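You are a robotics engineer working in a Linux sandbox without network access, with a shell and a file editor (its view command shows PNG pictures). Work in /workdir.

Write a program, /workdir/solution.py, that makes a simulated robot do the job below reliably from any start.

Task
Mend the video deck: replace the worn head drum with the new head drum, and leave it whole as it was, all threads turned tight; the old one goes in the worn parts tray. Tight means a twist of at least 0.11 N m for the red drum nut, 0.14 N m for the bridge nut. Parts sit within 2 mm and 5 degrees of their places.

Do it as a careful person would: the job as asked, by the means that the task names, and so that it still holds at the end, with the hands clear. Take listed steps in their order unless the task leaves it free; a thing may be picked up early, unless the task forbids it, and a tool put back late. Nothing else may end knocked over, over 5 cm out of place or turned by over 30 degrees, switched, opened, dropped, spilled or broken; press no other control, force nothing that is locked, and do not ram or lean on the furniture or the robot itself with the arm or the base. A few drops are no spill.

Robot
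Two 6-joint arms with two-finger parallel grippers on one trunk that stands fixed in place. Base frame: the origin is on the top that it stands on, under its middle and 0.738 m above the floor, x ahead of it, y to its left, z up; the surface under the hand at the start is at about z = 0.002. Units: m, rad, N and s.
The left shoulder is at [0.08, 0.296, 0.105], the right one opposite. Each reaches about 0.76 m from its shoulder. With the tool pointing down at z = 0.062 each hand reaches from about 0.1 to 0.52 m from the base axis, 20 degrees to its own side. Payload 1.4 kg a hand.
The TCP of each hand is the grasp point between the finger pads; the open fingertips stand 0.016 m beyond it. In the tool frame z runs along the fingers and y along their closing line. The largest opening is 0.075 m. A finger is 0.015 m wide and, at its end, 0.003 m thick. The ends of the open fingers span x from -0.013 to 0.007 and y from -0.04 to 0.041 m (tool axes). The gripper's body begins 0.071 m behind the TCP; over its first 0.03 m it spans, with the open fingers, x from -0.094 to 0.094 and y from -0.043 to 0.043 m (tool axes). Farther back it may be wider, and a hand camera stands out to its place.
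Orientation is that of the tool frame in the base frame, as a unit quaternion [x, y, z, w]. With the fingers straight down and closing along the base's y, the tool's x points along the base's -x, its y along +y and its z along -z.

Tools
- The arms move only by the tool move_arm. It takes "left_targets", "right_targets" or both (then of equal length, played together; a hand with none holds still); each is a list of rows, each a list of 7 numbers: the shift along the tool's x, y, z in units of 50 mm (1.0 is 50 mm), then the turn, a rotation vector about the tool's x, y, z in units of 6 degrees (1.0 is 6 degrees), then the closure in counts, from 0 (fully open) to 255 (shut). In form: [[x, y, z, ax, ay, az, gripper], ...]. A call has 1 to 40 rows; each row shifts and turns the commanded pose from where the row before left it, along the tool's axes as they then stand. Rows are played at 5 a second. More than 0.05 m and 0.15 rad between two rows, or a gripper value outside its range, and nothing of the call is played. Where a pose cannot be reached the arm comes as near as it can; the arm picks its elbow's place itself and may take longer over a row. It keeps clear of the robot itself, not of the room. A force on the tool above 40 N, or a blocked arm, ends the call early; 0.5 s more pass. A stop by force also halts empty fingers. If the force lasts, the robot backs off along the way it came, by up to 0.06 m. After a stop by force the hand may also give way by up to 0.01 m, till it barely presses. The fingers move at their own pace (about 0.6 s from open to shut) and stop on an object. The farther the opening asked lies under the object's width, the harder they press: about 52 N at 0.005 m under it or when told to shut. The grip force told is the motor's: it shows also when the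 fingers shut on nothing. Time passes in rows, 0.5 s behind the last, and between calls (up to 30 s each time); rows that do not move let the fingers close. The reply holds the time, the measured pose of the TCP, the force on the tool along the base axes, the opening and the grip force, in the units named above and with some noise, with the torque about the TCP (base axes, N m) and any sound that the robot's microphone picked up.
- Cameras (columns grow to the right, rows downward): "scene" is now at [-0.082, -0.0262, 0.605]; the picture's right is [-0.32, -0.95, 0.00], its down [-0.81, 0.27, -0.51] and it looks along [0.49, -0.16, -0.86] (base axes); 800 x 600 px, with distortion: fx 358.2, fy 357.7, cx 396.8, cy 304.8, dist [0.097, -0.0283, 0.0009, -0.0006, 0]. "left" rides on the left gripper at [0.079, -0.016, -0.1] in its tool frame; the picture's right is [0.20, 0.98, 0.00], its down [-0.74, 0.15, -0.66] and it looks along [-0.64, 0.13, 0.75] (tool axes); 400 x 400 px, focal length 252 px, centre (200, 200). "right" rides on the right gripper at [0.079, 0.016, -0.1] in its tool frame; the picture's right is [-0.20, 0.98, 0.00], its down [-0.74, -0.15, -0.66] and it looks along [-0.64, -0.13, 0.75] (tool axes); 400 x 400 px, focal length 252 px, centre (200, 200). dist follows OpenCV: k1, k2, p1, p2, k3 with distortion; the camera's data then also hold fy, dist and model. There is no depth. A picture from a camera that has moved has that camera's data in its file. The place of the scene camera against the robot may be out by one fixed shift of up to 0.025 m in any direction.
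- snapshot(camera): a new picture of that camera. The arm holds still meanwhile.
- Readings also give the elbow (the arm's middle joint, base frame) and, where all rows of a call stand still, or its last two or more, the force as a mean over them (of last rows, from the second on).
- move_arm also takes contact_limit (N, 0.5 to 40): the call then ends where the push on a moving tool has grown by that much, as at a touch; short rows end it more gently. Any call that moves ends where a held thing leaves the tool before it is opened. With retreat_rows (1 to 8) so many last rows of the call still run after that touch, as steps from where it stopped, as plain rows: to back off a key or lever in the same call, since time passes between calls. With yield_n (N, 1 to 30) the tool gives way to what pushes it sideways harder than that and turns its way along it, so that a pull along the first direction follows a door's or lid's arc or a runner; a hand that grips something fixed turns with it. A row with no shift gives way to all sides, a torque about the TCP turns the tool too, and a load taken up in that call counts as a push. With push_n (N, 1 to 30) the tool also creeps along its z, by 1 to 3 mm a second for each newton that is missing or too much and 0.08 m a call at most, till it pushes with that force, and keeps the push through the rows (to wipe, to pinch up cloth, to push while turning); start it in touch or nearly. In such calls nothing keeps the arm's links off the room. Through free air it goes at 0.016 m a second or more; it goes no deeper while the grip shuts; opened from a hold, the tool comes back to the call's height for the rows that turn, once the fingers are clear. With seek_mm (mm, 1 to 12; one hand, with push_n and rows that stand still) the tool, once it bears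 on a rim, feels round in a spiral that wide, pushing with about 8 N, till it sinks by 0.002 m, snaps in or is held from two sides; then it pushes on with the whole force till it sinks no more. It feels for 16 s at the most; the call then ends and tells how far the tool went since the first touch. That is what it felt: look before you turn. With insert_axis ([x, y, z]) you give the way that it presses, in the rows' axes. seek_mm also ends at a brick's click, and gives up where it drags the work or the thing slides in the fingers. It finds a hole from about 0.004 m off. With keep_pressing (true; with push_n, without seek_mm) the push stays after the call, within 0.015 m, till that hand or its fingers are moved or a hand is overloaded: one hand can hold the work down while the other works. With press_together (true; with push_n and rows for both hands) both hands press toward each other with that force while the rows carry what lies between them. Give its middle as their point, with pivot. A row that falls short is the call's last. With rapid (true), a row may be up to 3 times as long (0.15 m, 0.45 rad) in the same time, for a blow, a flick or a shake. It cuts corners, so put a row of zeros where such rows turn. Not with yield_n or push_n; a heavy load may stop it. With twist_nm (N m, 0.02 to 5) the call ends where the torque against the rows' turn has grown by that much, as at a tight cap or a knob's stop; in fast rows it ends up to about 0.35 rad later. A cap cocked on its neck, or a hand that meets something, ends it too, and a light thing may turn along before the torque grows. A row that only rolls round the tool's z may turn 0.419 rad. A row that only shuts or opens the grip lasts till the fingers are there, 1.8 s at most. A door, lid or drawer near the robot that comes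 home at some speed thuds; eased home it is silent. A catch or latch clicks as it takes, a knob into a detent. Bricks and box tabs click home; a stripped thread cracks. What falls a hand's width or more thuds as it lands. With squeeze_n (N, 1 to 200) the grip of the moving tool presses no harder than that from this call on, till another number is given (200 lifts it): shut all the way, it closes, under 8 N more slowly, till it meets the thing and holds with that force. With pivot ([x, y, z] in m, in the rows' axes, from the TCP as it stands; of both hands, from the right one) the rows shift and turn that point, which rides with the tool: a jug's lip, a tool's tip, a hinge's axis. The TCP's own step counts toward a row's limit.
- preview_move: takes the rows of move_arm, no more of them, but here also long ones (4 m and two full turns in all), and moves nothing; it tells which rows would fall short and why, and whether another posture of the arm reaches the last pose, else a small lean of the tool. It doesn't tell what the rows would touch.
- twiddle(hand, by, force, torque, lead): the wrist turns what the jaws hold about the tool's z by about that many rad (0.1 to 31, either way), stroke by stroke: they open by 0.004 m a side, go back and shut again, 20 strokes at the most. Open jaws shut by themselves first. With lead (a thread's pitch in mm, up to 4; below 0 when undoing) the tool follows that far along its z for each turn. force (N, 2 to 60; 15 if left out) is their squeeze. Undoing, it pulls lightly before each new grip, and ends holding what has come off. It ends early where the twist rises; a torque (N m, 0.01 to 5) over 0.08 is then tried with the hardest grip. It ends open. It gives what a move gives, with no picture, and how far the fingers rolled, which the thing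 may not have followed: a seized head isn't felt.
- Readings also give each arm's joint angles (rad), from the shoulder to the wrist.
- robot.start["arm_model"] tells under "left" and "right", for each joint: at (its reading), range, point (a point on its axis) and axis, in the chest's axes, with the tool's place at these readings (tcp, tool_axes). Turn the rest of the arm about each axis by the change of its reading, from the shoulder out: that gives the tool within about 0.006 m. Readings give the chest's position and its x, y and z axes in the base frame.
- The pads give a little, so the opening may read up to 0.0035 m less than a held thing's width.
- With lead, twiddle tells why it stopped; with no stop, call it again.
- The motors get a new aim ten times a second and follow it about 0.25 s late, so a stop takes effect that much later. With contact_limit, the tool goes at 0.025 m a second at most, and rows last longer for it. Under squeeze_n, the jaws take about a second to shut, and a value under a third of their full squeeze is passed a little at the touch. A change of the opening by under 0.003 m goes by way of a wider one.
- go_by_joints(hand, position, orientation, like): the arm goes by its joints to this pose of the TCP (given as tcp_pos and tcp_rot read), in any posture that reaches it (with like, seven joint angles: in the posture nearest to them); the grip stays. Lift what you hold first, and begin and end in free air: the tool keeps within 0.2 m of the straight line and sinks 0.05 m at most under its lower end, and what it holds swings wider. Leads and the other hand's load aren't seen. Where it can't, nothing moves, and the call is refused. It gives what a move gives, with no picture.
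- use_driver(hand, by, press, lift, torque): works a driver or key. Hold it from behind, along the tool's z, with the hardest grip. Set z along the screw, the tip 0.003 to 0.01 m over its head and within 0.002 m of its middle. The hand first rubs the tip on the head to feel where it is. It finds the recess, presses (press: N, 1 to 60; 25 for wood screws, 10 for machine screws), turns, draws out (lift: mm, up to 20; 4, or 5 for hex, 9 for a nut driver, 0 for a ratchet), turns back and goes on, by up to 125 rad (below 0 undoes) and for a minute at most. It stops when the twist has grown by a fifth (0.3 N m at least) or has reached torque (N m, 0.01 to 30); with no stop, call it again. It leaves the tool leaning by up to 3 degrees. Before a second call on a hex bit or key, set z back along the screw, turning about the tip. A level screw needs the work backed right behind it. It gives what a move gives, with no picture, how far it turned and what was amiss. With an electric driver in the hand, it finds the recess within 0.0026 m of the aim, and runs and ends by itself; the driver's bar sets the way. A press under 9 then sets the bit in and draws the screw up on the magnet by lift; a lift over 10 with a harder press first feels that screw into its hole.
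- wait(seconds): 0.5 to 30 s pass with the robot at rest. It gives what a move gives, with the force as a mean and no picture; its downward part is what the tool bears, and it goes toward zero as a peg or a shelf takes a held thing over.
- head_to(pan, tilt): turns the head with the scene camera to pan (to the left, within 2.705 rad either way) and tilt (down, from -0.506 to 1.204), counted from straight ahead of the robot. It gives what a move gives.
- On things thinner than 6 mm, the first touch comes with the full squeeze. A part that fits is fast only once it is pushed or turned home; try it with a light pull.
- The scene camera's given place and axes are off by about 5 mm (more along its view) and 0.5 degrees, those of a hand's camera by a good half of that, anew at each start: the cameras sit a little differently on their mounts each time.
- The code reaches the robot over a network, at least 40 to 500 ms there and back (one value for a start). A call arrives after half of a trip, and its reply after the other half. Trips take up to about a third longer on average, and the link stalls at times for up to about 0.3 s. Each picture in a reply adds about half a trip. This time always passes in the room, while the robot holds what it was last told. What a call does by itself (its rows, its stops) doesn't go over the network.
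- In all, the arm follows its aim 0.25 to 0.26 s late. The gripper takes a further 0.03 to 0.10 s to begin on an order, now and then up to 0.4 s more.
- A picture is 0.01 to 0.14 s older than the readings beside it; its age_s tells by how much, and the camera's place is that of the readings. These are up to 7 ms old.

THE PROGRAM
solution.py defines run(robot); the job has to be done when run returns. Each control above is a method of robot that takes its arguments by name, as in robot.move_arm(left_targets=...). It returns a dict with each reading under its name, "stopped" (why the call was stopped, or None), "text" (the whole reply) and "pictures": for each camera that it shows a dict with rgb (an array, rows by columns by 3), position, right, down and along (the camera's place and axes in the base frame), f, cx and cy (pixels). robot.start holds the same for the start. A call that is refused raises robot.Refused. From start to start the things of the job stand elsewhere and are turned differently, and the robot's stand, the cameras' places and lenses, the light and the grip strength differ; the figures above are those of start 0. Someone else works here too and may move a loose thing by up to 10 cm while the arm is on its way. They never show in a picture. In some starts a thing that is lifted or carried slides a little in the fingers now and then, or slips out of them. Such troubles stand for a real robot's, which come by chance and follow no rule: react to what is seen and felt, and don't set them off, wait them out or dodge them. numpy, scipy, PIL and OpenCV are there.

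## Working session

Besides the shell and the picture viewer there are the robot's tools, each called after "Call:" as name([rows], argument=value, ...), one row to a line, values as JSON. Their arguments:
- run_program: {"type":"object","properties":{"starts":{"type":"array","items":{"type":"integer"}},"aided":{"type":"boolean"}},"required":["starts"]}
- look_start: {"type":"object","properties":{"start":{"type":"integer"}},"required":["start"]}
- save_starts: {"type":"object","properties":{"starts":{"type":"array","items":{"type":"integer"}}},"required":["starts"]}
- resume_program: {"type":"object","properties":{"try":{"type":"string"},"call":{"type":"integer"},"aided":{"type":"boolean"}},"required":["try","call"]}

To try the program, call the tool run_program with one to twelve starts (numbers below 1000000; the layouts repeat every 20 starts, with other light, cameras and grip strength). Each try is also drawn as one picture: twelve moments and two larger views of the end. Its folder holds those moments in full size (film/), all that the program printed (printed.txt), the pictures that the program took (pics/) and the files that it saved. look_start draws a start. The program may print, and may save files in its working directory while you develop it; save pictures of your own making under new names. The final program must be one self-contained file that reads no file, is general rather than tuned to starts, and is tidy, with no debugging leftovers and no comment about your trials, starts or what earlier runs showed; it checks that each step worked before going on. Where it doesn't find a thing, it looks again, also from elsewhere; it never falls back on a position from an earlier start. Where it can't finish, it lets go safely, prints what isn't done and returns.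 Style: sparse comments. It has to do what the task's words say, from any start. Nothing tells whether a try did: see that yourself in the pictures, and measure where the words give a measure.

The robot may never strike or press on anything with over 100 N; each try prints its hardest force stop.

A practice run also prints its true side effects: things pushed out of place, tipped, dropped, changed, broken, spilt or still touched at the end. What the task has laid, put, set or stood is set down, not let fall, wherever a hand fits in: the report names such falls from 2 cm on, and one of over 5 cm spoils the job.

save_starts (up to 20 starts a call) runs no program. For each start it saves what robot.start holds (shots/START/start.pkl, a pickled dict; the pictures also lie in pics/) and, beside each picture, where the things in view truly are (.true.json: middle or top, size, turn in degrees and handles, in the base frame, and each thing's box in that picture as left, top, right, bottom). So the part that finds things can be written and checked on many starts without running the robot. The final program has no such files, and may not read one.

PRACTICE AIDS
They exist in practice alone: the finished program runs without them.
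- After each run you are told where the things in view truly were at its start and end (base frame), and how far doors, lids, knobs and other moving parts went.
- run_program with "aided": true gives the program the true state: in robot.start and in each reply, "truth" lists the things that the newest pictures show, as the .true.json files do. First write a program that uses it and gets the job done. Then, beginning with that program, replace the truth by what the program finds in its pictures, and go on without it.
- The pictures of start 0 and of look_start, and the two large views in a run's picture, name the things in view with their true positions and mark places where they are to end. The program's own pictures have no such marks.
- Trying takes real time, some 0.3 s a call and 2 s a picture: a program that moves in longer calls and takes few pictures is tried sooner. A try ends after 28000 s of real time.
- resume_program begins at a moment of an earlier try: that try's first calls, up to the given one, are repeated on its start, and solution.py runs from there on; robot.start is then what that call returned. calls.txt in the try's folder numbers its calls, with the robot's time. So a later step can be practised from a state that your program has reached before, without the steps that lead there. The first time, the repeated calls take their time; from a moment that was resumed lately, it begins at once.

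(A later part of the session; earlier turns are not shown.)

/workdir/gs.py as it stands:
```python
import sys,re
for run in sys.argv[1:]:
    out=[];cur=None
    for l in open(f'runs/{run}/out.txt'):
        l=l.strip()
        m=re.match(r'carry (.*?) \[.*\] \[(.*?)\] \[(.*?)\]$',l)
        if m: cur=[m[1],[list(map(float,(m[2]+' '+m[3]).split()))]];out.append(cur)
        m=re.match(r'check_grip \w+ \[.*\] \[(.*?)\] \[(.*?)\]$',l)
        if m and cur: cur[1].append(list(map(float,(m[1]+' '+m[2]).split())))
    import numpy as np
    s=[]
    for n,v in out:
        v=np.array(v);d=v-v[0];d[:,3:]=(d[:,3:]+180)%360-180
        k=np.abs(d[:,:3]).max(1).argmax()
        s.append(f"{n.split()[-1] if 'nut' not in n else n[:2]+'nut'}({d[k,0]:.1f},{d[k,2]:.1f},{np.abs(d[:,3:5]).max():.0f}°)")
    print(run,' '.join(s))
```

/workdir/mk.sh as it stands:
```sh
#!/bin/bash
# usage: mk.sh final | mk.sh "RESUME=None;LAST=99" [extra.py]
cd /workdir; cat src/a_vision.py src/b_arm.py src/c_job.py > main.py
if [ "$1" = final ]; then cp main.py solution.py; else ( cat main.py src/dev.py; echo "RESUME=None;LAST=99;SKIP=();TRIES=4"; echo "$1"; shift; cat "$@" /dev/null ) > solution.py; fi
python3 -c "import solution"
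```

```bash
cd /workdir; sed -n 340,660p src/c_job.py; cat src/dev.py
```

```text
        self.arm.jaws(part.opening)

    def strays(self, part):
        """Look at a loose part again; return how far it is from where it was thought to be."""
        before = part.pose
        if not self.sight(self.look(), part, before):
            raise Mishap(f'the {part.name} has been moved')
        return np.abs(untwist(inv(before) @ part.pose) * [1, 1, 1, 40, 40, 40]).max()

    def pick(self, part):
        """Take a loose part; return the extra lean that this needed."""
        arm = self.arm
        arm.jaws(75)
        self.locate(part)
        for _ in range(4):
            lean, part.pose, grasp = self.choose_grasp(part)
            arm.jaws(part.opening)
            arm.travel(shift(part.pose @ grasp, 32 * UP))
            if lean > 20 or self.strays(part) < 6:
                break
        else:
            raise Mishap(f'the {part.name} does not lie still')
        for _ in range(3):
            arm.go(part.pose @ grasp, step=6)
            arm.settle()
            if lean > 20:
                break
            if self.strays(part) > 9:
                raise Mishap(f'the {part.name} has been moved')
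            if np.linalg.norm(apply(arm.at, PINCH) - apply(part.pose @ grasp, PINCH)) < 1.8:
                break
        self.close_on(part, part.pose)
        arm.lift(30)
        self.look()
        return lean

    def set_down(self, part, pose):
        arm = self.arm
        landed = arm.sink(arm.at[2, 3] - (pose @ inv(self.held))[2, 3] + 12)
        arm.ease()
        rests = arm.at @ self.held
        if not landed or abs(rests[2, 3] - pose[2, 3]) > 8:
            self.room[np.linalg.norm(MAP - pose[:3, 3], axis=2) < 60] = 0
            raise Mishap(f'the {part.name} found no footing')
        part.pose = level(rests, rests[2, 3] - np.sin(np.radians(tilt(pose))) * part.width / 2)
        self.release()
        arm.lift(30)
        if tilt(pose) < 1 and not self.sight(self.look(), part, part.pose):
            raise Mishap(f'the {part.name} is not where it was laid')

    def park(self, part):
        pose = self.choose_spot(part)
        self.arm.travel(shift(pose @ inv(self.held), 16 * UP))
        self.look()
        self.set_down(part, pose)

    # ------------------------------------------------------------ work at the deck

    def close_in(self, part, turn=0, lift=0):
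        """Bring the open fingers round a part on the deck; return its pose and height over its seat."""
        arm, grasp = self.arm, frame(rz(turn)) @ part.grasp
        arm.jaws(part.opening)
        tool = shift(self.deck @ part.seat @ grasp, UP * (lift + 20))
        if apart(arm.goal, tool) > 10:
            arm.travel(shift(tool, UP * (SAFE_HEIGHT - tool[2, 3])))
            tool = shift(self.watch_deck(self.look(), part) @ part.seat @ grasp, UP * (lift + 20))
        arm.go(tool, step=15)
        pose, height = self.sight_seated(part, lift)
        arm.go(level(pose, pose[2, 3]) @ frame(rz(heading(self.deck @ part.seat) - heading(pose))) @ grasp, step=6)
        arm.settle()
        return pose, height

    def strokes(self, nut, sense, count, short=0):
        """Take a new grip and turn the nut, count times; sense 1 undoes it, -1 does it up."""
        arm, poses, closures = self.arm, [self.arm.goal], []
        arm.trim[[0, 1, 3]] = 0
        for _ in range(count):
            centre = apply(poses[-1], PINCH)
            back = swivel(poses[-1], centre, wrap(nut.bearing - heading(poses[-1])) - sense * nut.swing)
            degrees = sense * (2 * nut.swing - short)
            forth = swivel(back[-1], centre, degrees, PITCH * degrees / 360)
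            poses += [poses[-1], *back, back[-1], back[-1], *forth, forth[-1]]
            closures += [closure_for(nut.opening)] * (len(back) + 2) + [255] * (len(forth) + 2)
        arm.goal = poses[-1]
        arm.play([arm.aim(pose) for pose in poses[1:]], closures, rapid=True)
        if count and abs(arm.width + 0.7 - nut.width) > 2.5:
            raise Mishap(f'the fingers missed the {nut.name}')

    def comes_away(self):
        """Pull lightly and say whether the hand rises."""
        arm = self.arm
        goal, height = arm.goal, arm.at[2, 3]
        arm.go(shift(goal, UP * (height - goal[2, 3] + 10)), step=5)
        if arm.at[2, 3] - height > 3:
            return True
        arm.go(goal, step=5)
        return False

    def unscrew(self, nut):
        pose, height = self.close_in(nut, -nut.swing)
        stroke = PITCH * nut.swing / 180
        self.strokes(nut, 1, max(0, int((THREAD_LENGTH - 1 - max(height, 0)) / stroke)))
        for _ in range(int(3 / stroke)):
            self.strokes(nut, 1, 1)
            on_tip = inv(self.arm.at) @ level(pose, pose[2, 3] - height + THREAD_LENGTH)
            if self.comes_away():
                return self.carry(nut, self.arm.at @ on_tip @ frame(rz(nut.swing)))
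        raise Mishap(f'the {nut.name} does not come off')

    def draw_off(self, part):
        """Lift the carried part clear of its stud or spindle, unless it is stuck there."""
        arm = self.arm
        arm.trim[2] = 0
        while (arm.at @ self.held)[2, 3] < part.seat[2, 3] + part.entry + 4:
            arm.move(7 * UP)
            if arm.goal[2, 3] - arm.at[2, 3] > 16:
                arm.ease()
                part.seated = True
                self.release()
                raise Mishap(f'the {part.name} is stuck')

    def take(self, part):
        if self.carried is part:
            return
        if not part.seated:
            self.pick(part)
            return
        if part.threaded:
            self.unscrew(part)
        else:
            pose, _ = self.close_in(part)
            if part is self.rotor:
                turn = frame(rz(heading(pose) - heading(self.deck @ part.seat)))
                part.seat, part.grasp = part.seat @ turn, inv(turn) @ part.grasp
            self.close_on(part, pose)
        self.draw_off(part)

    def steer_down(self, part, aside):
        """Bring the carried part down on its stud or spindle; return the seat's pose.

        Going down all the while keeps the joints' friction one way, so corrections take effect.
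        """
        arm = self.arm
        for lift in 13, 10, 7, 4, 1:
            seat = self.watch_deck(self.look(), part) @ part.seat @ frame(rz(part.swing))
            target, now = shift(seat, aside + UP * (part.entry + lift)), arm.goal @ self.held
            if lift < 13:
                target[:3, :3] = rz(heading(target) - heading(now)) @ now[:3, :3]
            arm.go(target @ inv(self.held), step=8)
            arm.correct(0.9 if lift > 7 else 0.6)
        return seat

    def goes_on(self, part, aside):
        """Try once to get the carried part down on its seat, or a nut's thread to take."""
        arm = self.arm
        tool = self.deck @ part.seat @ frame(rz(part.swing)) @ inv(self.held)
        tool = shift(tool, UP * max(SAFE_HEIGHT - 10 - tool[2, 3], part.entry + 24))
        (arm.travel if apart(arm.goal, tool) > 20 else arm.go)(tool)
        seat = self.steer_down(part, aside)
        arm.sink((arm.at @ self.held)[2, 3] - seat[2, 3] + 4)
        if part.threaded:
            arm.go(*swivel(arm.goal, (arm.at @ self.held)[:3, 3], -2 * part.swing, step=6.5))
            return not self.comes_away()
        if (arm.at @ self.held)[2, 3] - seat[2, 3] > 2:
            return False
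        arm.move(-4 * UP)
        return True

    def insert(self, part):
        for aside in [0 * UP] * 2 + [rz(part.bearing + part.swing + way) @ [1.4, 0, 0] for way in (0, 180, 90, 270)]:
            if self.goes_on(part, aside):
                self.arm.ease()
                part.seated = True
                return self.release()
            self.draw_off(part)
        self.park(part)
        raise Mishap(f'the {part.name} does not go on')

    def turn_in(self, degrees):
        """Turn the hand the way that a nut is done up; return the twist against it."""
        arm = self.arm
        arm.go(*swivel(arm.goal, apply(arm.goal, PINCH), -degrees, step=6.5))
        return arm.torque

    def tighten(self, nut):
        """Run the nut down, then feel for its seat in short turns, as slipping fingers soon roll off it."""
        _, height = self.close_in(nut, nut.swing, THREAD_LENGTH / 2)
        idle = np.mean([self.turn_in(4) for _ in range(3)])
        stroke = PITCH * nut.swing / 180
        self.strokes(nut, -1, max(0, int((min(height, THREAD_LENGTH) - 0.7) / stroke)))
        for _ in range(int(3.5 / stroke)):
            left, twists = 2 * nut.swing - 20, []
            self.strokes(nut, -1, 1, short=left)
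            twist = self.arm.torque - idle
            while left > 0 and len(twists) < 6:
                degrees = min(left, 4 if twist > 0.08 else 25)
                left, twist = left - degrees, self.turn_in(degrees) - idle
                twists = twists + [twist] if twist > 0.08 else []
                if len(twists) > 2 and np.median(twists) > nut.torque + 0.03:
                    return self.arm.jaws(nut.opening)
        raise Mishap(f'the {nut.name} does not get tight')

    def check_seated(self, part):
        arm = self.arm
        arm.lift(22)
        pose, height = self.sight_seated(part)
        if abs(height) > 2 or tilt(pose) > 4:
            self.take(part)
            raise Mishap(f'the {part.name} was not down on its seat')

    # ------------------------------------------------------------ the steps

    def prepare(self):
        arm = self.arm
        for bearing in -42, -32, -52:
            arm.travel(hand(polar(bearing, 225, 75), bearing, -10))
            if arm.place_camera():
                break
        else:
            raise Mishap("the hand's camera does not show the fingers")
        self.find_deck()
        self.map_table()
        self.locate(self.new)
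        self.locate(self.tray)

    def set_aside(self, part):
        self.take(part)
        self.park(part)

    def discard(self):
        arm, drum, tray = self.arm, self.worn, self.tray
        self.take(drum)
        self.locate(tray)
        for _ in range(3):
            centre = tray.pose[:3, 3]
            bearing = azimuth(centre)
            yaw = bearing + (heading(tray.pose) - bearing + 45) % 90 - 45
            point = centre + rz(yaw) @ [np.clip(215 - radius(centre), 0, 18), 0, 4]
            pose = frame(rz(yaw - heading(inv(self.held))), point)
            arm.go(shift(pose @ inv(self.held), 50 * UP))
            if not self.sight(self.look(), tray, tray.pose):
                break
            if np.linalg.norm(tray.pose[:3, 3] - centre) < 4:
                arm.move(-34 * UP, step=12)
                return self.set_down(drum, pose)
        raise Mishap('the tray has been moved')

    def refit(self, part):
        if not part.seated:
            if self.carried is not part and self.pick(part) > 6:
                self.park(part)
                self.pick(part)
            self.insert(part)
        if part.threaded:
            self.tighten(part)
        self.check_seated(part)

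    def review(self):
        if self.carried is self.worn:
            self.discard()
        self.arm.jaws(75)
        self.locate(self.tray)
        self.locate(self.worn)
        if np.abs((inv(self.tray.pose) @ self.worn.pose)[:2, 3]).max() > 33:
            self.discard()
        self.arm.travel(STANDBY)

    # ------------------------------------------------------------ when things go wrong

    def recover(self):
        """Get the hand up into free air and take stock of what it still holds."""
        arm, part = self.arm, self.carried
        arm.call('wait', seconds=1)
        if part and arm.width < part.width - 5:
            last = arm.at @ self.held
            part.seated = apart(last, self.deck @ part.seat) < 5
            part.pose, self.carried = level(last, 1), None
        if not self.carried:
            arm.jaws(min(75, arm.width + 14))
        elif apart(arm.at @ self.held, self.deck @ part.seat) < 15:
            self.draw_off(part)
        arm.lift(25)
        arm.travel(shift(arm.goal, UP * max(0, SAFE_HEIGHT - arm.goal[2, 3])))
        if arm.adrift:
            arm.regain()
        if self.room is not None and not self.deck_known:
            self.find_deck()

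    def attempt(self, step, tries=6):
        """Do a step, with fresh goes after mishaps; return the last mishap if it will not work."""
        mishap = None
        for _ in range(tries):
            try:
                if mishap:
                    self.recover()
                return step()
            except Mishap as error:
                mishap = error
        return mishap

    def withdraw(self):
        self.recover()
        if self.carried:
            self.park(self.carried)
        self.arm.travel(STANDBY)


def run(robot):
    job = Job(robot)
    steps = list(job.steps())
    for done, (_, step) in enumerate(steps):
        mishap = job.attempt(step)
        if mishap:
            job.attempt(job.withdraw, tries=3)
            print(f'Stopped because {mishap}. Not done:', '; '.join(name for name, _ in steps[done:]))
            return
    print('The new head drum is in, the deck is whole and the worn drum is in the tray.')


# ================================================================ practice-only tracing
import pickle, sys, time, traceback, functools
np.set_printoptions(precision=1, suppress=True, linewidth=200)
LOG = []; J = [None]; CALLS = [0]; DEPTH = [0]
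def pp(T): return f'{T[:3,3]} {Rotation.from_matrix(T[:3,:3]).as_euler("xyz",degrees=True)}'
def say(*a): print(' ' * DEPTH[0] + ' '.join(map(str, a)))
_call = Arm.call
def call(self, name, **k):
    CALLS[0] += 1; r = _call(self, name, **k)
    for l in r['text'].split('\n'):
        if l and not l.startswith(('left_', 'right_', 'time_s', 'chest', 'head', 'right joints allow', 'taken')): say('>>', l[:260])
    if name == 'snapshot':
        j = J[0]; LOG.append(dict(call=CALLS[0], cam=k['camera'], pic=r['pictures'][k['camera']], state=self.gauge.state.copy(), mount=self.mount, camera=self.camera, width=self.width, held=j.held, carried=j.carried and j.carried.name, truth=r.get('truth')))
        say(f'[pic {len(LOG)-1} call {CALLS[0]}]')
    return r
Arm.call = call
_play = Arm.play
def play(self, commands, closures=None, **o):
    try: _play(self, commands, closures, **o)
    finally:
        r = self.reading; at = self.at; D = self.gauge.deck()
        say(f"c{CALLS[0]} t{r['time_s']} n{len(commands)} deck{apply(inv(D) @ at, PINCH)} h{heading(at):.1f} l{180-tilt(at):.1f} lag{self.read[:3,3]-self.command[:3,3]}{np.degrees(rotvec(self.read[:3,:3] @ self.command[:3,:3].T))} F{r['right_ft_force']} Mz{self.torque} w{self.width:.1f}")
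Arm.play = play
def trace(cls, name, after=None):
    f = getattr(cls, name)
    @functools.wraps(f)
    def g(self, *a, **k):
        say(name, *[x.name for x in a if isinstance(x, Thing)], *[round(x, 1) for x in a if isinstance(x, (int, float))]) if not after else None
        DEPTH[0] += 1
        try: r = f(self, *a, **k)
        except Mishap as e:
            if not hasattr(e, 'said'): e.said = 1; say('!! MISHAP', e, 'call', CALLS[0])
            raise
        finally: DEPTH[0] -= 1
        if after: say(name, after(self, r, *a, **k))
        return r
    setattr(cls, name, g)
for n in 'find_deck locate pick set_down park close_in unscrew draw_off steer_down insert tighten check_seated recover map_table overview'.split(): trace(Job, n)
SH = []
_track = View.track
def track(self, *a, **k):
    f = _track(self, *a, **k); SH.append(round(f.share, 2)); return f
View.track = track
def shares():
    s = list(map(float, SH[-9:])); SH.clear(); return s
trace(Job, 'watch_deck', lambda j, r, v, part=None, model=None: f'{shares()} deck {j.deck[:3,3]} {heading(j.deck):.2f} res {(r @ part.seat)[:3,3]-(j.deck @ part.seat)[:3,3] if part else ""} {heading(r)-heading(j.deck):.2f}')
trace(Job, 'sight', lambda j, r, v, t, g: f'{t.name} {r} {shares()} guess {g[:3,3]} -> {pp(t.pose) if r else ""}')
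trace(Job, 'sight_seated', lambda j, r, p, *a: f'{p.name} {shares()} h {r[1]:.2f} {pp(inv(j.deck @ p.seat) @ r[0])}')
trace(Job, 'check_grip', lambda j, r, v: f'{r} {shares()} {pp(j.held)}')
trace(Job, 'carry', lambda j, r, p, pose: f'{p.name} {shares()} {pp(j.held)}')
trace(Job, 'plan', lambda j, r, p: f'{p.name} {p.bearing:.0f} {p.swing} {p.lean}')
trace(Job, 'choose_spot', lambda j, r, p: pp(r))
trace(Job, 'choose_grasp', lambda j, r, p: f'{r[0]} {pp(r[1] @ r[2])}')
trace(Job, 'candidates', lambda j, r, v, t, pl: f'{t.name} {[p[:3,3] for p in r]}')
trace(Job, 'comes_away', lambda j, r: r)
trace(Job, 'goes_on', lambda j, r, p, a: f'{p.name} {r} aside {a}')
trace(Arm, 'correct', lambda a, r, *g: f'miss {r} trim {a.trim}')
trace(Arm, 'place_camera', lambda a, r: f'{r} {shares()} {a.camera[:3,3]}')
_update = Gauge.update
def update(self, *a):
    r = _update(self, *a)
    if not r: say('!! gauge update rejected')
    return r
Gauge.update = update
def keep(job, k):
    robot = job.arm.robot; job.arm.robot = None
    pickle.dump((dict(vars(job), arm=None, nuts=None, covers=None, parts=None, carried=None, bridge=None, drum_nut=None, rotor=None, worn=None, new=None, tray=None),
                 {a: b for a, b in vars(job.arm).items() if a != 'gauge'}, {a: b for a, b in vars(job.arm.gauge).items() if a != 'chain'}, vars(job.arm.gauge.chain),
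                 [{a: b for a, b in vars(t).items() if a not in ('model', 'turns', 'hold', 'opening')} for t in job.parts + [job.tray]], CALLS[0]), open(f'step{k}.pkl', 'wb'))
    job.arm.robot = robot
def revive(robot, path):
    d, arm, gauge, chain, things, CALLS[0] = pickle.load(open(path, 'rb'))
    init = Arm.__init__; Arm.__init__ = lambda s, r: None; job = Job(robot); Arm.__init__ = init
    vars(job).update({a: b for a, b in d.items() if b is not None}); vars(job.arm).update(arm); job.arm.robot = robot
    job.arm.gauge = Gauge.__new__(Gauge); vars(job.arm.gauge).update(gauge); job.arm.gauge.chain = Chain.__new__(Chain); vars(job.arm.gauge.chain).update(chain)
    for t, v in zip(job.parts + [job.tray], things): vars(t).update(v)
    return job
def run(robot):
    real = sys.stdout; sys.stdout = open('out.txt', 'w', buffering=1); t0 = time.time()
    try:
        job = J[0] = revive(robot, f'/workdir/runs/{RESUME[0]}/step{RESUME[1]}.pkl') if RESUME else Job(robot)
        for k, (name, step) in enumerate(job.steps()):
            if RESUME and k < RESUME[1] or k in SKIP: continue
            if k >= LAST: break
            print(f'=== STEP {k} {name} call {CALLS[0]} t {job.arm.reading["time_s"]} real {time.time()-t0:.0f}'); keep(job, k)
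            mishap = job.attempt(step, TRIES)
            if mishap:
                print('=== GAVE UP', mishap); print('GAVE UP in', name, mishap, file=real); break
        else: print('all steps done', file=real)
        if 'extra' in globals(): extra(job)
        print(f'=== END call {CALLS[0]} t {job.arm.reading["time_s"]} real {time.time()-t0:.0f}')
    except Exception:
        traceback.print_exc(file=sys.stdout); print(traceback.format_exc()[-400:], file=real)
    finally:
        pickle.dump(LOG, open('log.pkl', 'wb')); sys.stdout.flush()
        print('mishaps:', [l.strip()[10:] for l in open('out.txt') if 'MISHAP' in l], file=real); sys.stdout = real
```

```bash
cd /workdir; cat tl.py; echo ------; cat e14.py; echo ------; cat t12.py; echo -----; cat ed.py; echo ----; cat sm.py; echo ----; cat pv.py
```

```text
from main import *
import pickle,json,glob,time
np.set_printoptions(precision=2,suppress=True,linewidth=200)
class R: pass
def job(start=0):
    r=R();r.start=pickle.load(open(f'shots/{start%20}/start.pkl','rb'));return Job(r)
def load(run): return pickle.load(open(f'/workdir/runs/{run}/log.pkl','rb'))
def truth(s):
    t=json.load(open(f'shots/{s%20}/pics/000_scene.true.json'));t=t if isinstance(t,list) else t['things']
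    return {x['name']:(np.array(x['centre'])*1000,x) for x in t if 'centre' in x}
def lv(j,e):
    if e['cam']=='scene': return View(e['pic'])
    a=j.arm;a.gauge.state=e['state'].copy();a.mount=e['mount'];a.camera=e['camera'];a.reading=dict(a.reading,right_opening=e['width']/1000)
    a.call=lambda *x,**k:{'pictures':{'right':e['pic']}}
    return a.look()
def grid(ims,n):
    ims=list(ims)+[0*ims[0]]*(-len(ims)%n);return np.vstack([np.hstack(ims[i:i+n]) for i in range(0,len(ims),n)])
def draw(view,items,k=2):
    im=cv2.resize(np.ascontiguousarray(view.image[...,::-1]).astype(np.uint8),None,fx=k,fy=k,interpolation=cv2.INTER_CUBIC)
    for model,pose in items:
        e,px,n=view.project(model,pose)
        for p,f in zip(px,view.sample(view.free,px)):
            if np.abs(p).max()<5000: cv2.circle(im,tuple(np.rint((p+.5)*k-.5).astype(int).tolist()),1,(255,0,255) if f else (255,255,0),-1)
    return im
------
def extra(job):
    arm = job.arm; seed = int(abs(arm.robot.start['right_tcp_pos'][0]) * 1e4); rng = np.random.default_rng(seed)
    drop_bridge = seed % 4 == 0
    def tour():
        centre = job.deck[:3, 3] * [1, 1, 0]; bearing = azimuth(centre)
        for out, aside, height, yaw, lean in [(-50, 0, 175, 0, 5), (-10, 30, 150, -70, 10), (40, 10, 152, 0, 22), (0, -40, 145, 70, 10), (-60, 0, 200, 0, 20), (-100, 0, 145, 0, 0)]:
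            point = centre + rz(bearing) @ [max(out, 215 - radius(centre)), aside, height]
            arm.go(hand(point, bearing + yaw, lean)); arm.look()
    def drop(part):
        job.take(part)
        up = rng.uniform(15, 45); side = rz(rng.uniform(0, 360)) @ [rng.uniform(2, 14), 0, 0]
        a = arm.within_reach(shift(arm.goal, UP * up + side / 2)); b = arm.within_reach(shift(a, UP * 15 + side))
        path = between(arm.command, arm.aim(a), 27, .12); rest = between(path[-1], arm.aim(b), 27, .12)
        c = closure_for(min(75, part.width + 6)); arm.goal = b
        say('DROP', part.name, up, side)
        job.carried = None; part.pose = None
        arm.play(path + rest, [255] * (len(path) - 1) + [c] * (len(rest) + 1))
        arm.jaws(75); arm.travel(shift(arm.goal, UP * max(0, 160 - arm.goal[2, 3]))); arm.look()
    for part in job.covers + [job.worn]:
        if part is job.bridge and not drop_bridge: m = job.attempt(partial(job.set_aside, part), 2)
        else: m = job.attempt(partial(drop, part), 1)
        if m or part is job.bridge and drop_bridge: break
    job.recover(); arm.jaws(75); say('TOUR'); tour()
    for lookout in LOOKOUTS: arm.travel(lookout); arm.look()
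    job.overview(HEAD_AIMS[0]); keep(job, 99)
------
from tl import *
for s in (12,16,17,2,4,7,10,13,15):
    L=load(f'021_start{s}');seen={}
    for e in L[-14:]:
        for t in e['truth'] or []:
            if 'centre' in t and any(k in t['name'] for k in ('nut','rotor','worn head','bridge')):
                seen[(t['name'],tuple(np.round(t['centre'],2)))]=(t['name'],t['centre'],t['tilt'],t['foot_top_z'])
    print(s,len(L))
    for v in seen.values():
        if v[2]>3 or 'nut' in v[0]: print('   ',*v)
-----
def sub(p,*pairs):
    p='/workdir/src/'+p;s=open(p).read()
    for a,b in pairs:
        assert s.count(a)==1,(a,s.count(a))
        s=s.replace(a,b)
    open(p,'w').write(s)
def span(p,a,b,new):
    p='/workdir/src/'+p;s=open(p).read();assert s.count(a)==1,a
    i=s.index(a);k=s.index(b,i+1);open(p,'w').write(s[:i]+new+s[k:])
----
import sys,re
run=sys.argv[1];a,b=int(sys.argv[2]),int(sys.argv[3]);mode=sys.argv[4] if len(sys.argv)>4 else ''
step=-1;lines=[]
for l in open(f'runs/{run}/out.txt'):
    l=l.rstrip()
    m=re.match(r'=== STEP (\d+)',l)
    if m: step=int(m[1])
    if not a<=step<=b or re.match(r'\s*\[pic',l) and 'p' not in mode: continue
    l=re.sub(r'\]\[[^\]]*\] F',r'] F',l);l=re.sub(r'(?<=\S) +',' ',l);l=re.sub(r' t[\d.]+ n',' n',l);l=l.replace('[ ','[').replace(' ]',']')
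    if 'f' not in mode: l=re.sub(r' F\[[^\]]*\]','',l)
    lines.append(l[:170])
ind=lambda l:len(l)-len(l.lstrip())
isc=lambda l:re.match(r'\s*c\d+ ',l)
for i,l in enumerate(lines):
    nx=lines[i+1] if i+1<len(lines) else ''
    if isc(l) and 'a' not in mode and isc(nx) and ind(nx)==ind(l) and (ind(l)>1 or 'c' in mode): continue
    if 'k' in mode and (isc(l) or 'watch_deck' in l): continue
    print(l)
----
from tl import *
import sys
run=sys.argv[1];s=int(run.split('start')[1]);j=job(s);L=load(run);ims=[]
for k in map(int,sys.argv[2:]):
    im=np.ascontiguousarray(L[k]['pic']['rgb'][...,::-1]).copy()
    if im.shape[0]!=400: im=cv2.resize(im[:,100:700],(400,400))
    cv2.putText(im,str(k),(5,390),0,.7,(0,255,255),2);ims.append(im)
cv2.imwrite('v/a.png',grid(ims,min(4,len(ims))))
```

```bash
cd /workdir; grep -n "c19[0-9] \|c20[0-3] \|MISHAP\|>>" runs/020_start14/out.txt | sed -n 1,40p | cut -c1-260; grep -l "left the tool\|slipped" runs/0*/out.txt; python3 gs.py 019 020 2>&1 | tail -20
```

```text
275: c190 t532.3 n1 deck[-1.  24.4 75.4] h-32.7 l0.3 lag[-1.1  0.2  2. ][0.2 0.1 0. ] F[0.8, 0.1, 0.6] Mz0.03 w57.8
277:c191 t533.9 n1 deck[-1.  25.9 74.4] h-32.6 l0.3 lag[-0.3  1.5  1. ][ 0.3 -0.   0.1] F[-4.1, -0.8, -0.6] Mz-0.04 w41.0
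281: c193 t535.2 n2 deck[-1.1 25.6 82.4] h-32.6 l0.3 lag[-0.5  1.3  0.1][0.2 0.1 0.1] F[-5.7, 0.0, -2.6] Mz-0.02 w41.0
282: c194 t536.3 n2 deck[-0.4 24.1 89.4] h-32.7 l0.3 lag[-0.8 -0.4  0.1][0.2 0.1 0. ] F[-3.4, -0.9, -3.3] Mz-0.03 w41.0
283: c195 t537.4 n2 deck[-0.4 24.9 95.2] h-32.6 l0.3 lag[-0.4  0.4 -1.1][0.2 0.1 0.1] F[-7.0, -0.2, -3.8] Mz0.01 w41.0
284: c196 t538.5 n2 deck[ -0.8  25.8 103. ] h-32.4 l0.3 lag[-0.2  1.3 -0.2][ 0.3 -0.1  0.3] F[-2.4, 0.5, -0.9] Mz0.02 w41.0
287: >> stopped in row 7 (right hand): the held thing left the tool; the commanded pose is now the measured one
288: c197 t540.7 n20 deck[ 25.2 -31.2 145.1] h-26.6 l2.6 lag[0. 0. 0.][0. 0. 0.] F[-2.5, 0.2, -0.6] Mz0.06 w7.2
289: !! MISHAP the arm stopped: stopped in row 7 (right hand): the held thing left the tool; the commanded pose is now the measured one call 197
291: c199 t543.4 n1 deck[ 23.7 -29.2 144.7] h-26.0 l2.5 lag[-0.2  2.6 -0.4][-0.1  0.   0.6] F[-0.9, 0.1, -0.9] Mz-0.01 w13.9
292: c200 t544.8 n3 deck[ 22.9 -28.8 164.6] h-26.1 l5.9 lag[-0.5  3.3 -5.5][-0.1  0.7  0.4] F[0.0, 0.1, -1.3] Mz-0.01 w13.9
293: c201 t546.1 n3 deck[ 23.6 -28.6 165.5] h-26.1 l6.0 lag[ 0.2  3.1 -4.6][-0.   0.5  0.4] F[-0.9, -0.3, -0.5] Mz0.0 w13.9
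295: c203 t548.2 n1 deck[ 24.  -28.7 165.4] h-26.1 l6.1 lag[ 0.2 -0.3 -0.1][-0.  -0.1 -0. ] F[0.4, -1.0, 1.2] Mz0.0 w74.6
339:  !! MISHAP the rotor is not in sight call 232
386:  !! MISHAP the rotor is not in sight call 264
433:  !! MISHAP the rotor is not in sight call 296
runs/010_start0/out.txt
runs/010_start21/out.txt
runs/013_start21/out.txt
runs/017_start0/out.txt
runs/017_start3/out.txt
runs/018_start6/out.txt
runs/020_start14/out.txt
runs/021_start19/out.txt
Traceback (most recent call last):
  File "/workdir/gs.py", line 4, in <module>
    for l in open(f'runs/{run}/out.txt'):
             ~~~~^^^^^^^^^^^^^^^^^^^^^^^
FileNotFoundError: [Errno 2] No such file or directory: 'runs/019/out.txt'
```

```bash
cd /workdir; cp -r src src_021; ./mk.sh "TRIES=3"
```

```text
(no output)
```

Call:
run_program(starts=[40,41,42,43,44,45,46,52,56,57,54,49])

```text
start 40: the program ran to its end; ended at 1232 s after 579 calls; force stops 0; side effects: none; picture: runs/022_start40/film.png
truly, at the start (base frame, m): video deck middle [0.354, -0.177, 0.056], turned -50.0 degrees; new head drum middle [0.522, -0.371, 0.023], turned -13.0 degrees; drum rotor middle [0.373, -0.161, 0.071], turned -50.0 degrees; earth bridge middle [0.373, -0.161, 0.097], turned -50.0 degrees; bridge nut middle [0.332, -0.112, 0.11], turned -50.0 degrees; bridge nut middle [0.414, -0.21, 0.11], turned -50.0 degrees; worn head drum middle [0.373, -0.161, 0.055], turned -50.0 degrees; worn parts tray top [0.128, -0.083, 0.006], turned -28.0 degrees; drum pad middle [0.495, -0.363, 0.007], turned -27.0 degrees; video deck leaflet middle [0.607, -0.055, 0.135], turned -43.0 degrees; worn parts tray middle [0.128, -0.083, 0.017], turned -28.0 degrees
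truly, at the end (base frame, m): video deck middle [0.354, -0.177, 0.056], turned -50.0 degrees; new head drum middle [0.372, -0.161, 0.055], turned -17.0 degrees; drum rotor middle [0.373, -0.161, 0.071], turned -46.0 degrees; earth bridge middle [0.372, -0.161, 0.097], turned -50.0 degrees; bridge nut middle [0.331, -0.112, 0.11], turned 35.0 degrees; bridge nut middle [0.414, -0.21, 0.11], turned -27.0 degrees; worn head drum middle [0.128, -0.082, 0.017], turned 63.0 degrees; worn parts tray top [0.128, -0.083, 0.006], turned -28.0 degrees; worn parts tray middle [0.128, -0.083, 0.017], turned -28.0 degrees; video deck leaflet middle [0.607, -0.055, 0.135], turned -43.0 degrees
all steps done
mishaps: []

start 41: the program ran to its end; ended at 1290 s after 581 calls; force stops 0; side effects: none; picture: runs/022_start41/film.png
truly, at the start (base frame, m): video deck middle [0.407, -0.25, 0.056], turned -60.0 degrees; new head drum middle [0.542, -0.39, 0.022], turned -114.0 degrees; drum rotor middle [0.429, -0.237, 0.071], turned -60.0 degrees; earth bridge middle [0.429, -0.237, 0.097], turned -60.0 degrees; red drum nut middle [0.429, -0.237, 0.083], turned -60.0 degrees; bridge nut middle [0.397, -0.182, 0.11], turned -60.0 degrees; bridge nut middle [0.461, -0.293, 0.11], turned -60.0 degrees; worn head drum middle [0.429, -0.237, 0.055], turned -60.0 degrees; worn parts tray top [0.266, -0.004, 0.006], turned -64.0 degrees; drum pad middle [0.588, -0.391, 0.007], turned -74.0 degrees; worn parts tray middle [0.266, -0.004, 0.017], turned -64.0 degrees; video deck leaflet middle [0.557, 0.052, 0.135], turned -49.0 degrees
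truly, at the end (base frame, m): video deck middle [0.406, -0.25, 0.056], turned -59.0 degrees; new head drum middle [0.428, -0.237, 0.055], turned -165.0 degrees; drum rotor middle [0.428, -0.237, 0.071], turned -100.0 degrees; earth bridge middle [0.428, -0.237, 0.097], turned -59.0 degrees; bridge nut middle [0.395, -0.182, 0.11], turned 13.0 degrees; bridge nut middle [0.461, -0.292, 0.11], turned -29.0 degrees; worn head drum middle [0.266, -0.003, 0.017], turned 27.0 degrees; worn parts tray top [0.266, -0.004, 0.006], turned -64.0 degrees; worn parts tray middle [0.266, -0.004, 0.017], turned -64.0 degrees; video deck leaflet middle [0.557, 0.052, 0.135], turned -49.0 degrees
all steps done
mishaps: []

start 42: the program ran to its end; ended at 1384 s after 597 calls; force stops 0; side effects: none; picture: runs/022_start42/film.png
truly, at the start (base frame, m): video deck middle [0.396, -0.248, 0.056], turned -58.0 degrees; new head drum middle [0.337, -0.454, 0.011], turned 13.0 degrees; drum rotor middle [0.417, -0.235, 0.071], turned -58.0 degrees; earth bridge middle [0.417, -0.235, 0.097], turned -58.0 degrees; red drum nut middle [0.417, -0.235, 0.083], turned -58.0 degrees; bridge nut middle [0.383, -0.18, 0.11], turned -58.0 degrees; bridge nut middle [0.451, -0.289, 0.11], turned -58.0 degrees; worn head drum middle [0.417, -0.235, 0.055], turned -58.0 degrees; worn parts tray top [0.26, -0.028, 0.006], turned -60.0 degrees; drum pad middle [0.552, -0.413, 0.007], turned -45.0 degrees; video deck leaflet middle [0.642, -0.137, 0.135], turned -40.0 degrees; worn parts tray middle [0.26, -0.028, 0.017], turned -60.0 degrees
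truly, at the end (base frame, m): video deck middle [0.397, -0.248, 0.056], turned -58.0 degrees; new head drum middle [0.417, -0.234, 0.055], turned -17.0 degrees; drum rotor middle [0.417, -0.234, 0.071], turned -19.0 degrees; earth bridge middle [0.417, -0.234, 0.097], turned -58.0 degrees; bridge nut middle [0.384, -0.18, 0.11], turned 37.0 degrees; bridge nut middle [0.452, -0.289, 0.11], turned 62.0 degrees; worn head drum middle [0.262, -0.027, 0.017], turned 30.0 degrees; worn parts tray top [0.26, -0.028, 0.006], turned -60.0 degrees; worn parts tray middle [0.26, -0.028, 0.017], turned -60.0 degrees
all steps done
mishaps: []

start 43: the program ran to its end; ended at 329 s after 140 calls; force stops 0; side effects: none; picture: runs/022_start43/film.png
truly, at the start (base frame, m): video deck middle [0.413, -0.254, 0.056], turned -34.0 degrees; new head drum middle [0.704, -0.327, 0.019], turned 38.0 degrees; drum rotor middle [0.427, -0.233, 0.071], turned -34.0 degrees; earth bridge middle [0.427, -0.233, 0.097], turned -34.0 degrees; red drum nut middle [0.427, -0.233, 0.083], turned -34.0 degrees; bridge nut middle [0.374, -0.198, 0.11], turned -34.0 degrees; bridge nut middle [0.48, -0.269, 0.11], turned -34.0 degrees; worn head drum middle [0.427, -0.233, 0.055], turned -34.0 degrees; worn parts tray top [0.227, -0.09, 0.006], turned -70.0 degrees; drum pad middle [0.641, -0.32, 0.007], turned -17.0 degrees; worn parts tray middle [0.227, -0.09, 0.017], turned -70.0 degrees; video deck leaflet middle [0.617, -0.013, 0.135], turned -49.0 degrees
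truly, at the end (base frame, m): video deck middle [0.413, -0.254, 0.056], turned -34.0 degrees; new head drum middle [0.704, -0.327, 0.019], turned 38.0 degrees; drum rotor middle [0.427, -0.233, 0.071], turned -34.0 degrees; earth bridge middle [0.427, -0.233, 0.097], turned -34.0 degrees; bridge nut middle [0.374, -0.198, 0.11], turned -34.0 degrees; bridge nut middle [0.48, -0.269, 0.11], turned -34.0 degrees; worn head drum middle [0.427, -0.233, 0.055], turned -34.0 degrees; worn parts tray top [0.227, -0.09, 0.006], turned -70.0 degrees; worn parts tray middle [0.227, -0.09, 0.017], turned -70.0 degrees; video deck leaflet middle [0.617, -0.013, 0.135], turned -49.0 degrees
GAVE UP in find the deck, the tray and the new head drum the new head drum is not in sight
mishaps: ['the new head drum is not in sight call 44', 'the new head drum is not in sight call 92', 'the new head drum is not in sight call 140']

start 44: the program ran to its end; ended at 1282 s after 572 calls; force stops 0; side effects: none; picture: runs/022_start44/film.png
truly, at the start (base frame, m): video deck middle [0.42, -0.255, 0.056], turned -51.0 degrees; new head drum middle [0.498, -0.531, 0.013], turned -160.0 degrees; drum rotor middle [0.439, -0.239, 0.071], turned -51.0 degrees; earth bridge middle [0.439, -0.239, 0.097], turned -51.0 degrees; red drum nut middle [0.439, -0.239, 0.083], turned -51.0 degrees; bridge nut middle [0.399, -0.189, 0.11], turned -51.0 degrees; bridge nut middle [0.479, -0.289, 0.11], turned -51.0 degrees; worn head drum middle [0.439, -0.239, 0.055], turned -51.0 degrees; worn parts tray top [0.289, 0.007, 0.006], turned -28.0 degrees; drum pad middle [0.552, -0.413, 0.007], turned -45.0 degrees; worn parts tray middle [0.289, 0.007, 0.017],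 turned -28.0 degrees; video deck leaflet middle [0.671, -0.142, 0.135], turned -48.0 degrees
truly, at the end (base frame, m): video deck middle [0.42, -0.254, 0.056], turned -51.0 degrees; new head drum middle [0.44, -0.238, 0.055], turned 89.0 degrees; drum rotor middle [0.439, -0.238, 0.071], turned -74.0 degrees; earth bridge middle [0.439, -0.239, 0.097], turned -51.0 degrees; bridge nut middle [0.399, -0.189, 0.11], turned 43.0 degrees; bridge nut middle [0.479, -0.289, 0.11], turned 76.0 degrees; worn head drum middle [0.288, 0.009, 0.017], turned 65.0 degrees; worn parts tray top [0.289, 0.007, 0.006], turned -28.0 degrees; worn parts tray middle [0.289, 0.007, 0.017], turned -28.0 degrees
all steps done
mishaps: []

start 45: the program ran to its end; ended at 832 s after 396 calls; force stops 0; side effects: none; picture: runs/022_start45/film.png
truly, at the start (base frame, m): video deck middle [0.412, -0.239, 0.056], turned -52.0 degrees; new head drum middle [0.658, -0.338, 0.013], turned 59.0 degrees; drum rotor middle [0.432, -0.224, 0.071], turned -52.0 degrees; earth bridge middle [0.432, -0.224, 0.097], turned -52.0 degrees; red drum nut middle [0.432, -0.224, 0.083], turned -52.0 degrees; bridge nut middle [0.393, -0.173, 0.11], turned -52.0 degrees; bridge nut middle [0.471, -0.275, 0.11], turned -52.0 degrees; worn head drum middle [0.432, -0.224, 0.055], turned -52.0 degrees; worn parts tray top [0.2, -0.088, 0.006], turned -15.0 degrees; drum pad middle [0.552, -0.413, 0.007], turned -45.0 degrees; video deck leaflet middle [0.563, -0.037, 0.135], turned -42.0 degrees; worn parts tray middle [0.2, -0.088, 0.017], turned -15.0 degrees
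truly, at the end (base frame, m): video deck middle [0.412, -0.24, 0.056], turned -53.0 degrees; new head drum middle [0.432, -0.224, 0.055], turned 14.0 degrees; drum rotor middle [0.453, -0.376, 0.02], turned 73.0 degrees; red drum nut middle [0.367, -0.407, 0.009], turned 6.0 degrees; bridge nut middle [0.332, -0.355, 0.009], turned 9.0 degrees; bridge nut middle [0.296, -0.399, 0.007], turned 35.0 degrees; worn head drum middle [0.196, -0.088, 0.017], turned 75.0 degrees; worn parts tray top [0.2, -0.088, 0.006], turned -15.0 degrees; worn parts tray middle [0.2, -0.088, 0.017], turned -15.0 degrees; video deck leaflet middle [0.563, -0.037, 0.135], turned -42.0 degrees
GAVE UP in fit the rotor the rotor is not in sight
mishaps: ['the arm stopped: stopped in row 15 (right hand): the held thing left the tool; the commanded pose is now the measured one call 331', 'the rotor is not in sight call 364', 'the rotor is not in sight call 396']

start 46: the program ran to its end; ended at 1258 s after 638 calls; force stops 0; side effects: none; picture: runs/022_start46/film.png
truly, at the start (base frame, m): video deck middle [0.385, -0.245, 0.056], turned -41.0 degrees; new head drum middle [0.537, -0.407, 0.019], turned 132.0 degrees; drum rotor middle [0.402, -0.226, 0.071], turned -41.0 degrees; earth bridge middle [0.402, -0.226, 0.097], turned -41.0 degrees; red drum nut middle [0.402, -0.226, 0.083], turned -41.0 degrees; bridge nut middle [0.353, -0.184, 0.11], turned -41.0 degrees; bridge nut middle [0.45, -0.268, 0.11], turned -41.0 degrees; worn head drum middle [0.402, -0.226, 0.055], turned -41.0 degrees; worn parts tray top [0.216, -0.06, 0.006], turned -35.0 degrees; drum pad middle [0.57, -0.352, 0.007], turned -42.0 degrees; worn parts tray middle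 [0.216, -0.06, 0.017], turned -35.0 degrees; video deck leaflet middle [0.508, 0.021, 0.135], turned -53.0 degrees
truly, at the end (base frame, m): video deck middle [0.385, -0.245, 0.056], turned -41.0 degrees; new head drum middle [0.401, -0.226, 0.055], turned 135.0 degrees; drum rotor middle [0.402, -0.226, 0.071], turned 39.0 degrees; earth bridge middle [0.401, -0.226, 0.097], turned -42.0 degrees; bridge nut middle [0.353, -0.184, 0.11], turned 71.0 degrees; bridge nut middle [0.45, -0.268, 0.11], turned 51.0 degrees; worn head drum middle [0.218, -0.06, 0.017], turned 55.0 degrees; worn parts tray top [0.216, -0.06, 0.006], turned -35.0 degrees; video deck leaflet middle [0.508, 0.021, 0.135], turned -53.0 degrees; worn parts tray middle [0.216, -0.06, 0.017], turned -35.0 degrees
all steps done
mishaps: ['the fingers missed the second bridge nut call 515']

start 52: the program ran to its end; ended at 1184 s after 598 calls; force stops 0; side effects: none; picture: runs/022_start52/film.png
truly, at the start (base frame, m): video deck middle [0.357, -0.228, 0.056], turned -44.0 degrees; new head drum middle [0.559, -0.393, 0.023], turned 141.0 degrees; drum rotor middle [0.375, -0.21, 0.071], turned -44.0 degrees; earth bridge middle [0.375, -0.21, 0.097], turned -44.0 degrees; red drum nut middle [0.375, -0.21, 0.083], turned -44.0 degrees; bridge nut middle [0.329, -0.166, 0.11], turned -44.0 degrees; bridge nut middle [0.421, -0.255, 0.11], turned -44.0 degrees; worn head drum middle [0.375, -0.21, 0.055], turned -44.0 degrees; worn parts tray top [0.181, -0.027, 0.006], turned -28.0 degrees; drum pad middle [0.529, -0.364, 0.007], turned -75.0 degrees; video deck leaflet middle [0.496, -0.009, 0.135], turned -34.0 degrees; worn parts tray middle [0.181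, -0.027, 0.017], turned -28.0 degrees
truly, at the end (base frame, m): video deck middle [0.357, -0.228, 0.056], turned -44.0 degrees; new head drum middle [0.374, -0.21, 0.055], turned 81.0 degrees; drum rotor middle [0.374, -0.21, 0.071], turned -84.0 degrees; earth bridge middle [0.374, -0.21, 0.097], turned -45.0 degrees; bridge nut middle [0.328, -0.166, 0.11], turned 4.0 degrees; bridge nut middle [0.42, -0.255, 0.11], turned 6.0 degrees; worn head drum middle [0.179, -0.026, 0.017], turned 62.0 degrees; worn parts tray top [0.181, -0.027, 0.006], turned -28.0 degrees; worn parts tray middle [0.181, -0.027, 0.017], turned -28.0 degrees; video deck leaflet middle [0.496, -0.009, 0.135], turned -34.0 degrees
all steps done
mishaps: []

start 56: the program ran to its end; ended at 819 s after 307 calls; force stops 0; side effects: deck worn was dropped, not set down; picture: runs/022_start56/film.png
truly, at the start (base frame, m): video deck middle [0.367, -0.21, 0.056], turned -44.0 degrees; new head drum middle [0.361, -0.459, 0.012], turned -65.0 degrees; drum rotor middle [0.385, -0.192, 0.071], turned -44.0 degrees; earth bridge middle [0.385, -0.192, 0.097], turned -44.0 degrees; red drum nut middle [0.385, -0.192, 0.083], turned -44.0 degrees; bridge nut middle [0.339, -0.147, 0.11], turned -44.0 degrees; bridge nut middle [0.431, -0.236, 0.11], turned -44.0 degrees; worn head drum middle [0.385, -0.192, 0.055], turned -44.0 degrees; worn parts tray top [0.164, -0.067, 0.006], turned -63.0 degrees; drum pad middle [0.516, -0.378, 0.007], turned -45.0 degrees; video deck leaflet middle [0.618, -0.132, 0.135], turned -48.0 degrees; worn parts tray middle [0.164, -0.067, 0.017], turned -63.0 degrees
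truly, at the end (base frame, m): video deck middle [0.367, -0.21, 0.056], turned -44.0 degrees; new head drum middle [0.361, -0.459, 0.012], turned -65.0 degrees; drum rotor middle [0.428, -0.407, 0.007], turned 44.0 degrees; earth bridge middle [0.229, -0.479, 0.006], turned 12.0 degrees; red drum nut middle [0.452, -0.354, 0.009], turned -77.0 degrees; bridge nut middle [0.317, -0.345, 0.009], turned -27.0 degrees; bridge nut middle [0.272, -0.39, 0.007], turned -56.0 degrees; worn head drum middle [0.257, -0.078, 0.02], turned 111.0 degrees; worn parts tray top [0.156, -0.066, 0.006], turned -64.0 degrees; worn parts tray middle [0.156, -0.066, 0.017], turned -64.0 degrees
GAVE UP in put the worn head drum in the tray the worn head drum is not in sight
mishaps: ['the second bridge nut slipped out call 106', 'the arm stopped: stopped in row 18 (right hand): the held thing left the tool; the commanded pose is now the measured one call 242', 'the worn head drum is not in sight call 275', 'the worn head drum is not in sight call 307']

start 57: the program ran to its end; ended at 1245 s after 584 calls; force stops 0; side effects: none; picture: runs/022_start57/film.png
truly, at the start (base frame, m): video deck middle [0.403, -0.225, 0.056], turned -46.0 degrees; new head drum middle [0.521, -0.461, 0.023], turned -146.0 degrees; drum rotor middle [0.421, -0.208, 0.071], turned -46.0 degrees; earth bridge middle [0.421, -0.208, 0.097], turned -46.0 degrees; red drum nut middle [0.421, -0.208, 0.083], turned -46.0 degrees; bridge nut middle [0.376, -0.161, 0.11], turned -46.0 degrees; bridge nut middle [0.465, -0.254, 0.11], turned -46.0 degrees; worn head drum middle [0.421, -0.208, 0.055], turned -46.0 degrees; worn parts tray top [0.281, -0.019, 0.006], turned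 -47.0 degrees; drum pad middle [0.513, -0.425, 0.007], turned -56.0 degrees; worn parts tray middle [0.281, -0.019, 0.017], turned -47.0 degrees; video deck leaflet middle [0.53, 0.018, 0.135], turned -42.0 degrees
truly, at the end (base frame, m): video deck middle [0.404, -0.226, 0.056], turned -47.0 degrees; new head drum middle [0.421, -0.209, 0.055], turned -88.0 degrees; drum rotor middle [0.422, -0.209, 0.071], turned -6.0 degrees; earth bridge middle [0.422, -0.208, 0.097], turned -47.0 degrees; bridge nut middle [0.378, -0.162, 0.11], turned 71.0 degrees; bridge nut middle [0.466, -0.255, 0.11], turned -78.0 degrees; worn head drum middle [0.28, -0.02, 0.017], turned 44.0 degrees; worn parts tray top [0.281, -0.019, 0.006], turned -47.0 degrees; worn parts tray middle [0.281, -0.019, 0.017], turned -47.0 degrees; video deck leaflet middle [0.53, 0.018, 0.135], turned -42.0 degrees
all steps done
mishaps: []

start 54: the program ran to its end; ended at 1192 s after 573 calls; force stops 0; side effects: none; picture: runs/022_start54/film.png
truly, at the start (base frame, m): video deck middle [0.43, -0.251, 0.056], turned -32.0 degrees; new head drum middle [0.403, -0.519, 0.011], turned -167.0 degrees; drum rotor middle [0.444, -0.23, 0.071], turned -32.0 degrees; earth bridge middle [0.444, -0.23, 0.097], turned -32.0 degrees; bridge nut middle [0.39, -0.196, 0.11], turned -32.0 degrees; bridge nut middle [0.498, -0.265, 0.11], turned -32.0 degrees; worn head drum middle [0.444, -0.23, 0.055], turned -32.0 degrees; worn parts tray top [0.233, -0.124, 0.006], turned -48.0 degrees; drum pad middle [0.552, -0.413, 0.007], turned -45.0 degrees; worn parts tray middle [0.233, -0.124, 0.017], turned -48.0 degrees; video deck leaflet middle [0.558, -0.031,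 0.135], turned -44.0 degrees
truly, at the end (base frame, m): video deck middle [0.431, -0.251, 0.056], turned -32.0 degrees; new head drum middle [0.444, -0.229, 0.055], turned -169.0 degrees; drum rotor middle [0.444, -0.229, 0.071], turned 9.0 degrees; earth bridge middle [0.443, -0.229, 0.097], turned -32.0 degrees; bridge nut middle [0.39, -0.195, 0.11], turned 2.0 degrees; bridge nut middle [0.498, -0.264, 0.11], turned -3.0 degrees; worn head drum middle [0.23, -0.124, 0.017], turned 43.0 degrees; worn parts tray top [0.233, -0.124, 0.006], turned -48.0 degrees; video deck leaflet middle [0.558, -0.031, 0.135], turned -44.0 degrees; worn parts tray middle [0.233, -0.124, 0.017], turned -48.0 degrees
all steps done
mishaps: []

start 49: the program ran to its end; ended at 1294 s after 636 calls; force stops 0; side effects: none; picture: runs/022_start49/film.png
truly, at the start (base frame, m): video deck middle [0.368, -0.225, 0.056], turned -67.0 degrees; new head drum middle [0.605, -0.332, 0.022], turned -149.0 degrees; drum rotor middle [0.391, -0.216, 0.071], turned -67.0 degrees; earth bridge middle [0.391, -0.216, 0.097], turned -67.0 degrees; red drum nut middle [0.391, -0.216, 0.083], turned -67.0 degrees; bridge nut middle [0.367, -0.157, 0.11], turned -67.0 degrees; bridge nut middle [0.416, -0.275, 0.11], turned -67.0 degrees; worn head drum middle [0.391, -0.216, 0.055], turned -67.0 degrees; worn parts tray top [0.188, -0.057, 0.006], turned -35.0 degrees; drum pad middle [0.565, -0.354, 0.007], turned -59.0 degrees; video deck leaflet middle [0.606, -0.095, 0.135], turned -43.0 degrees; worn parts tray middle [0.188, -0.057, 0.017], turned -35.0 degrees
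truly, at the end (base frame, m): video deck middle [0.368, -0.225, 0.056], turned -67.0 degrees; new head drum middle [0.391, -0.215, 0.055], turned -174.0 degrees; drum rotor middle [0.391, -0.215, 0.071], turned -126.0 degrees; earth bridge middle [0.392, -0.215, 0.097], turned -67.0 degrees; red drum nut middle [0.391, -0.215, 0.083], turned 76.0 degrees; bridge nut middle [0.367, -0.156, 0.11], turned -16.0 degrees; bridge nut middle [0.416, -0.274, 0.11], turned -61.0 degrees; worn head drum middle [0.187, -0.055, 0.017], turned 55.0 degrees; worn parts tray top [0.188, -0.057, 0.006], turned -35.0 degrees; worn parts tray middle [0.188, -0.057, 0.017], turned -35.0 degrees
all steps done
mishaps: []
```

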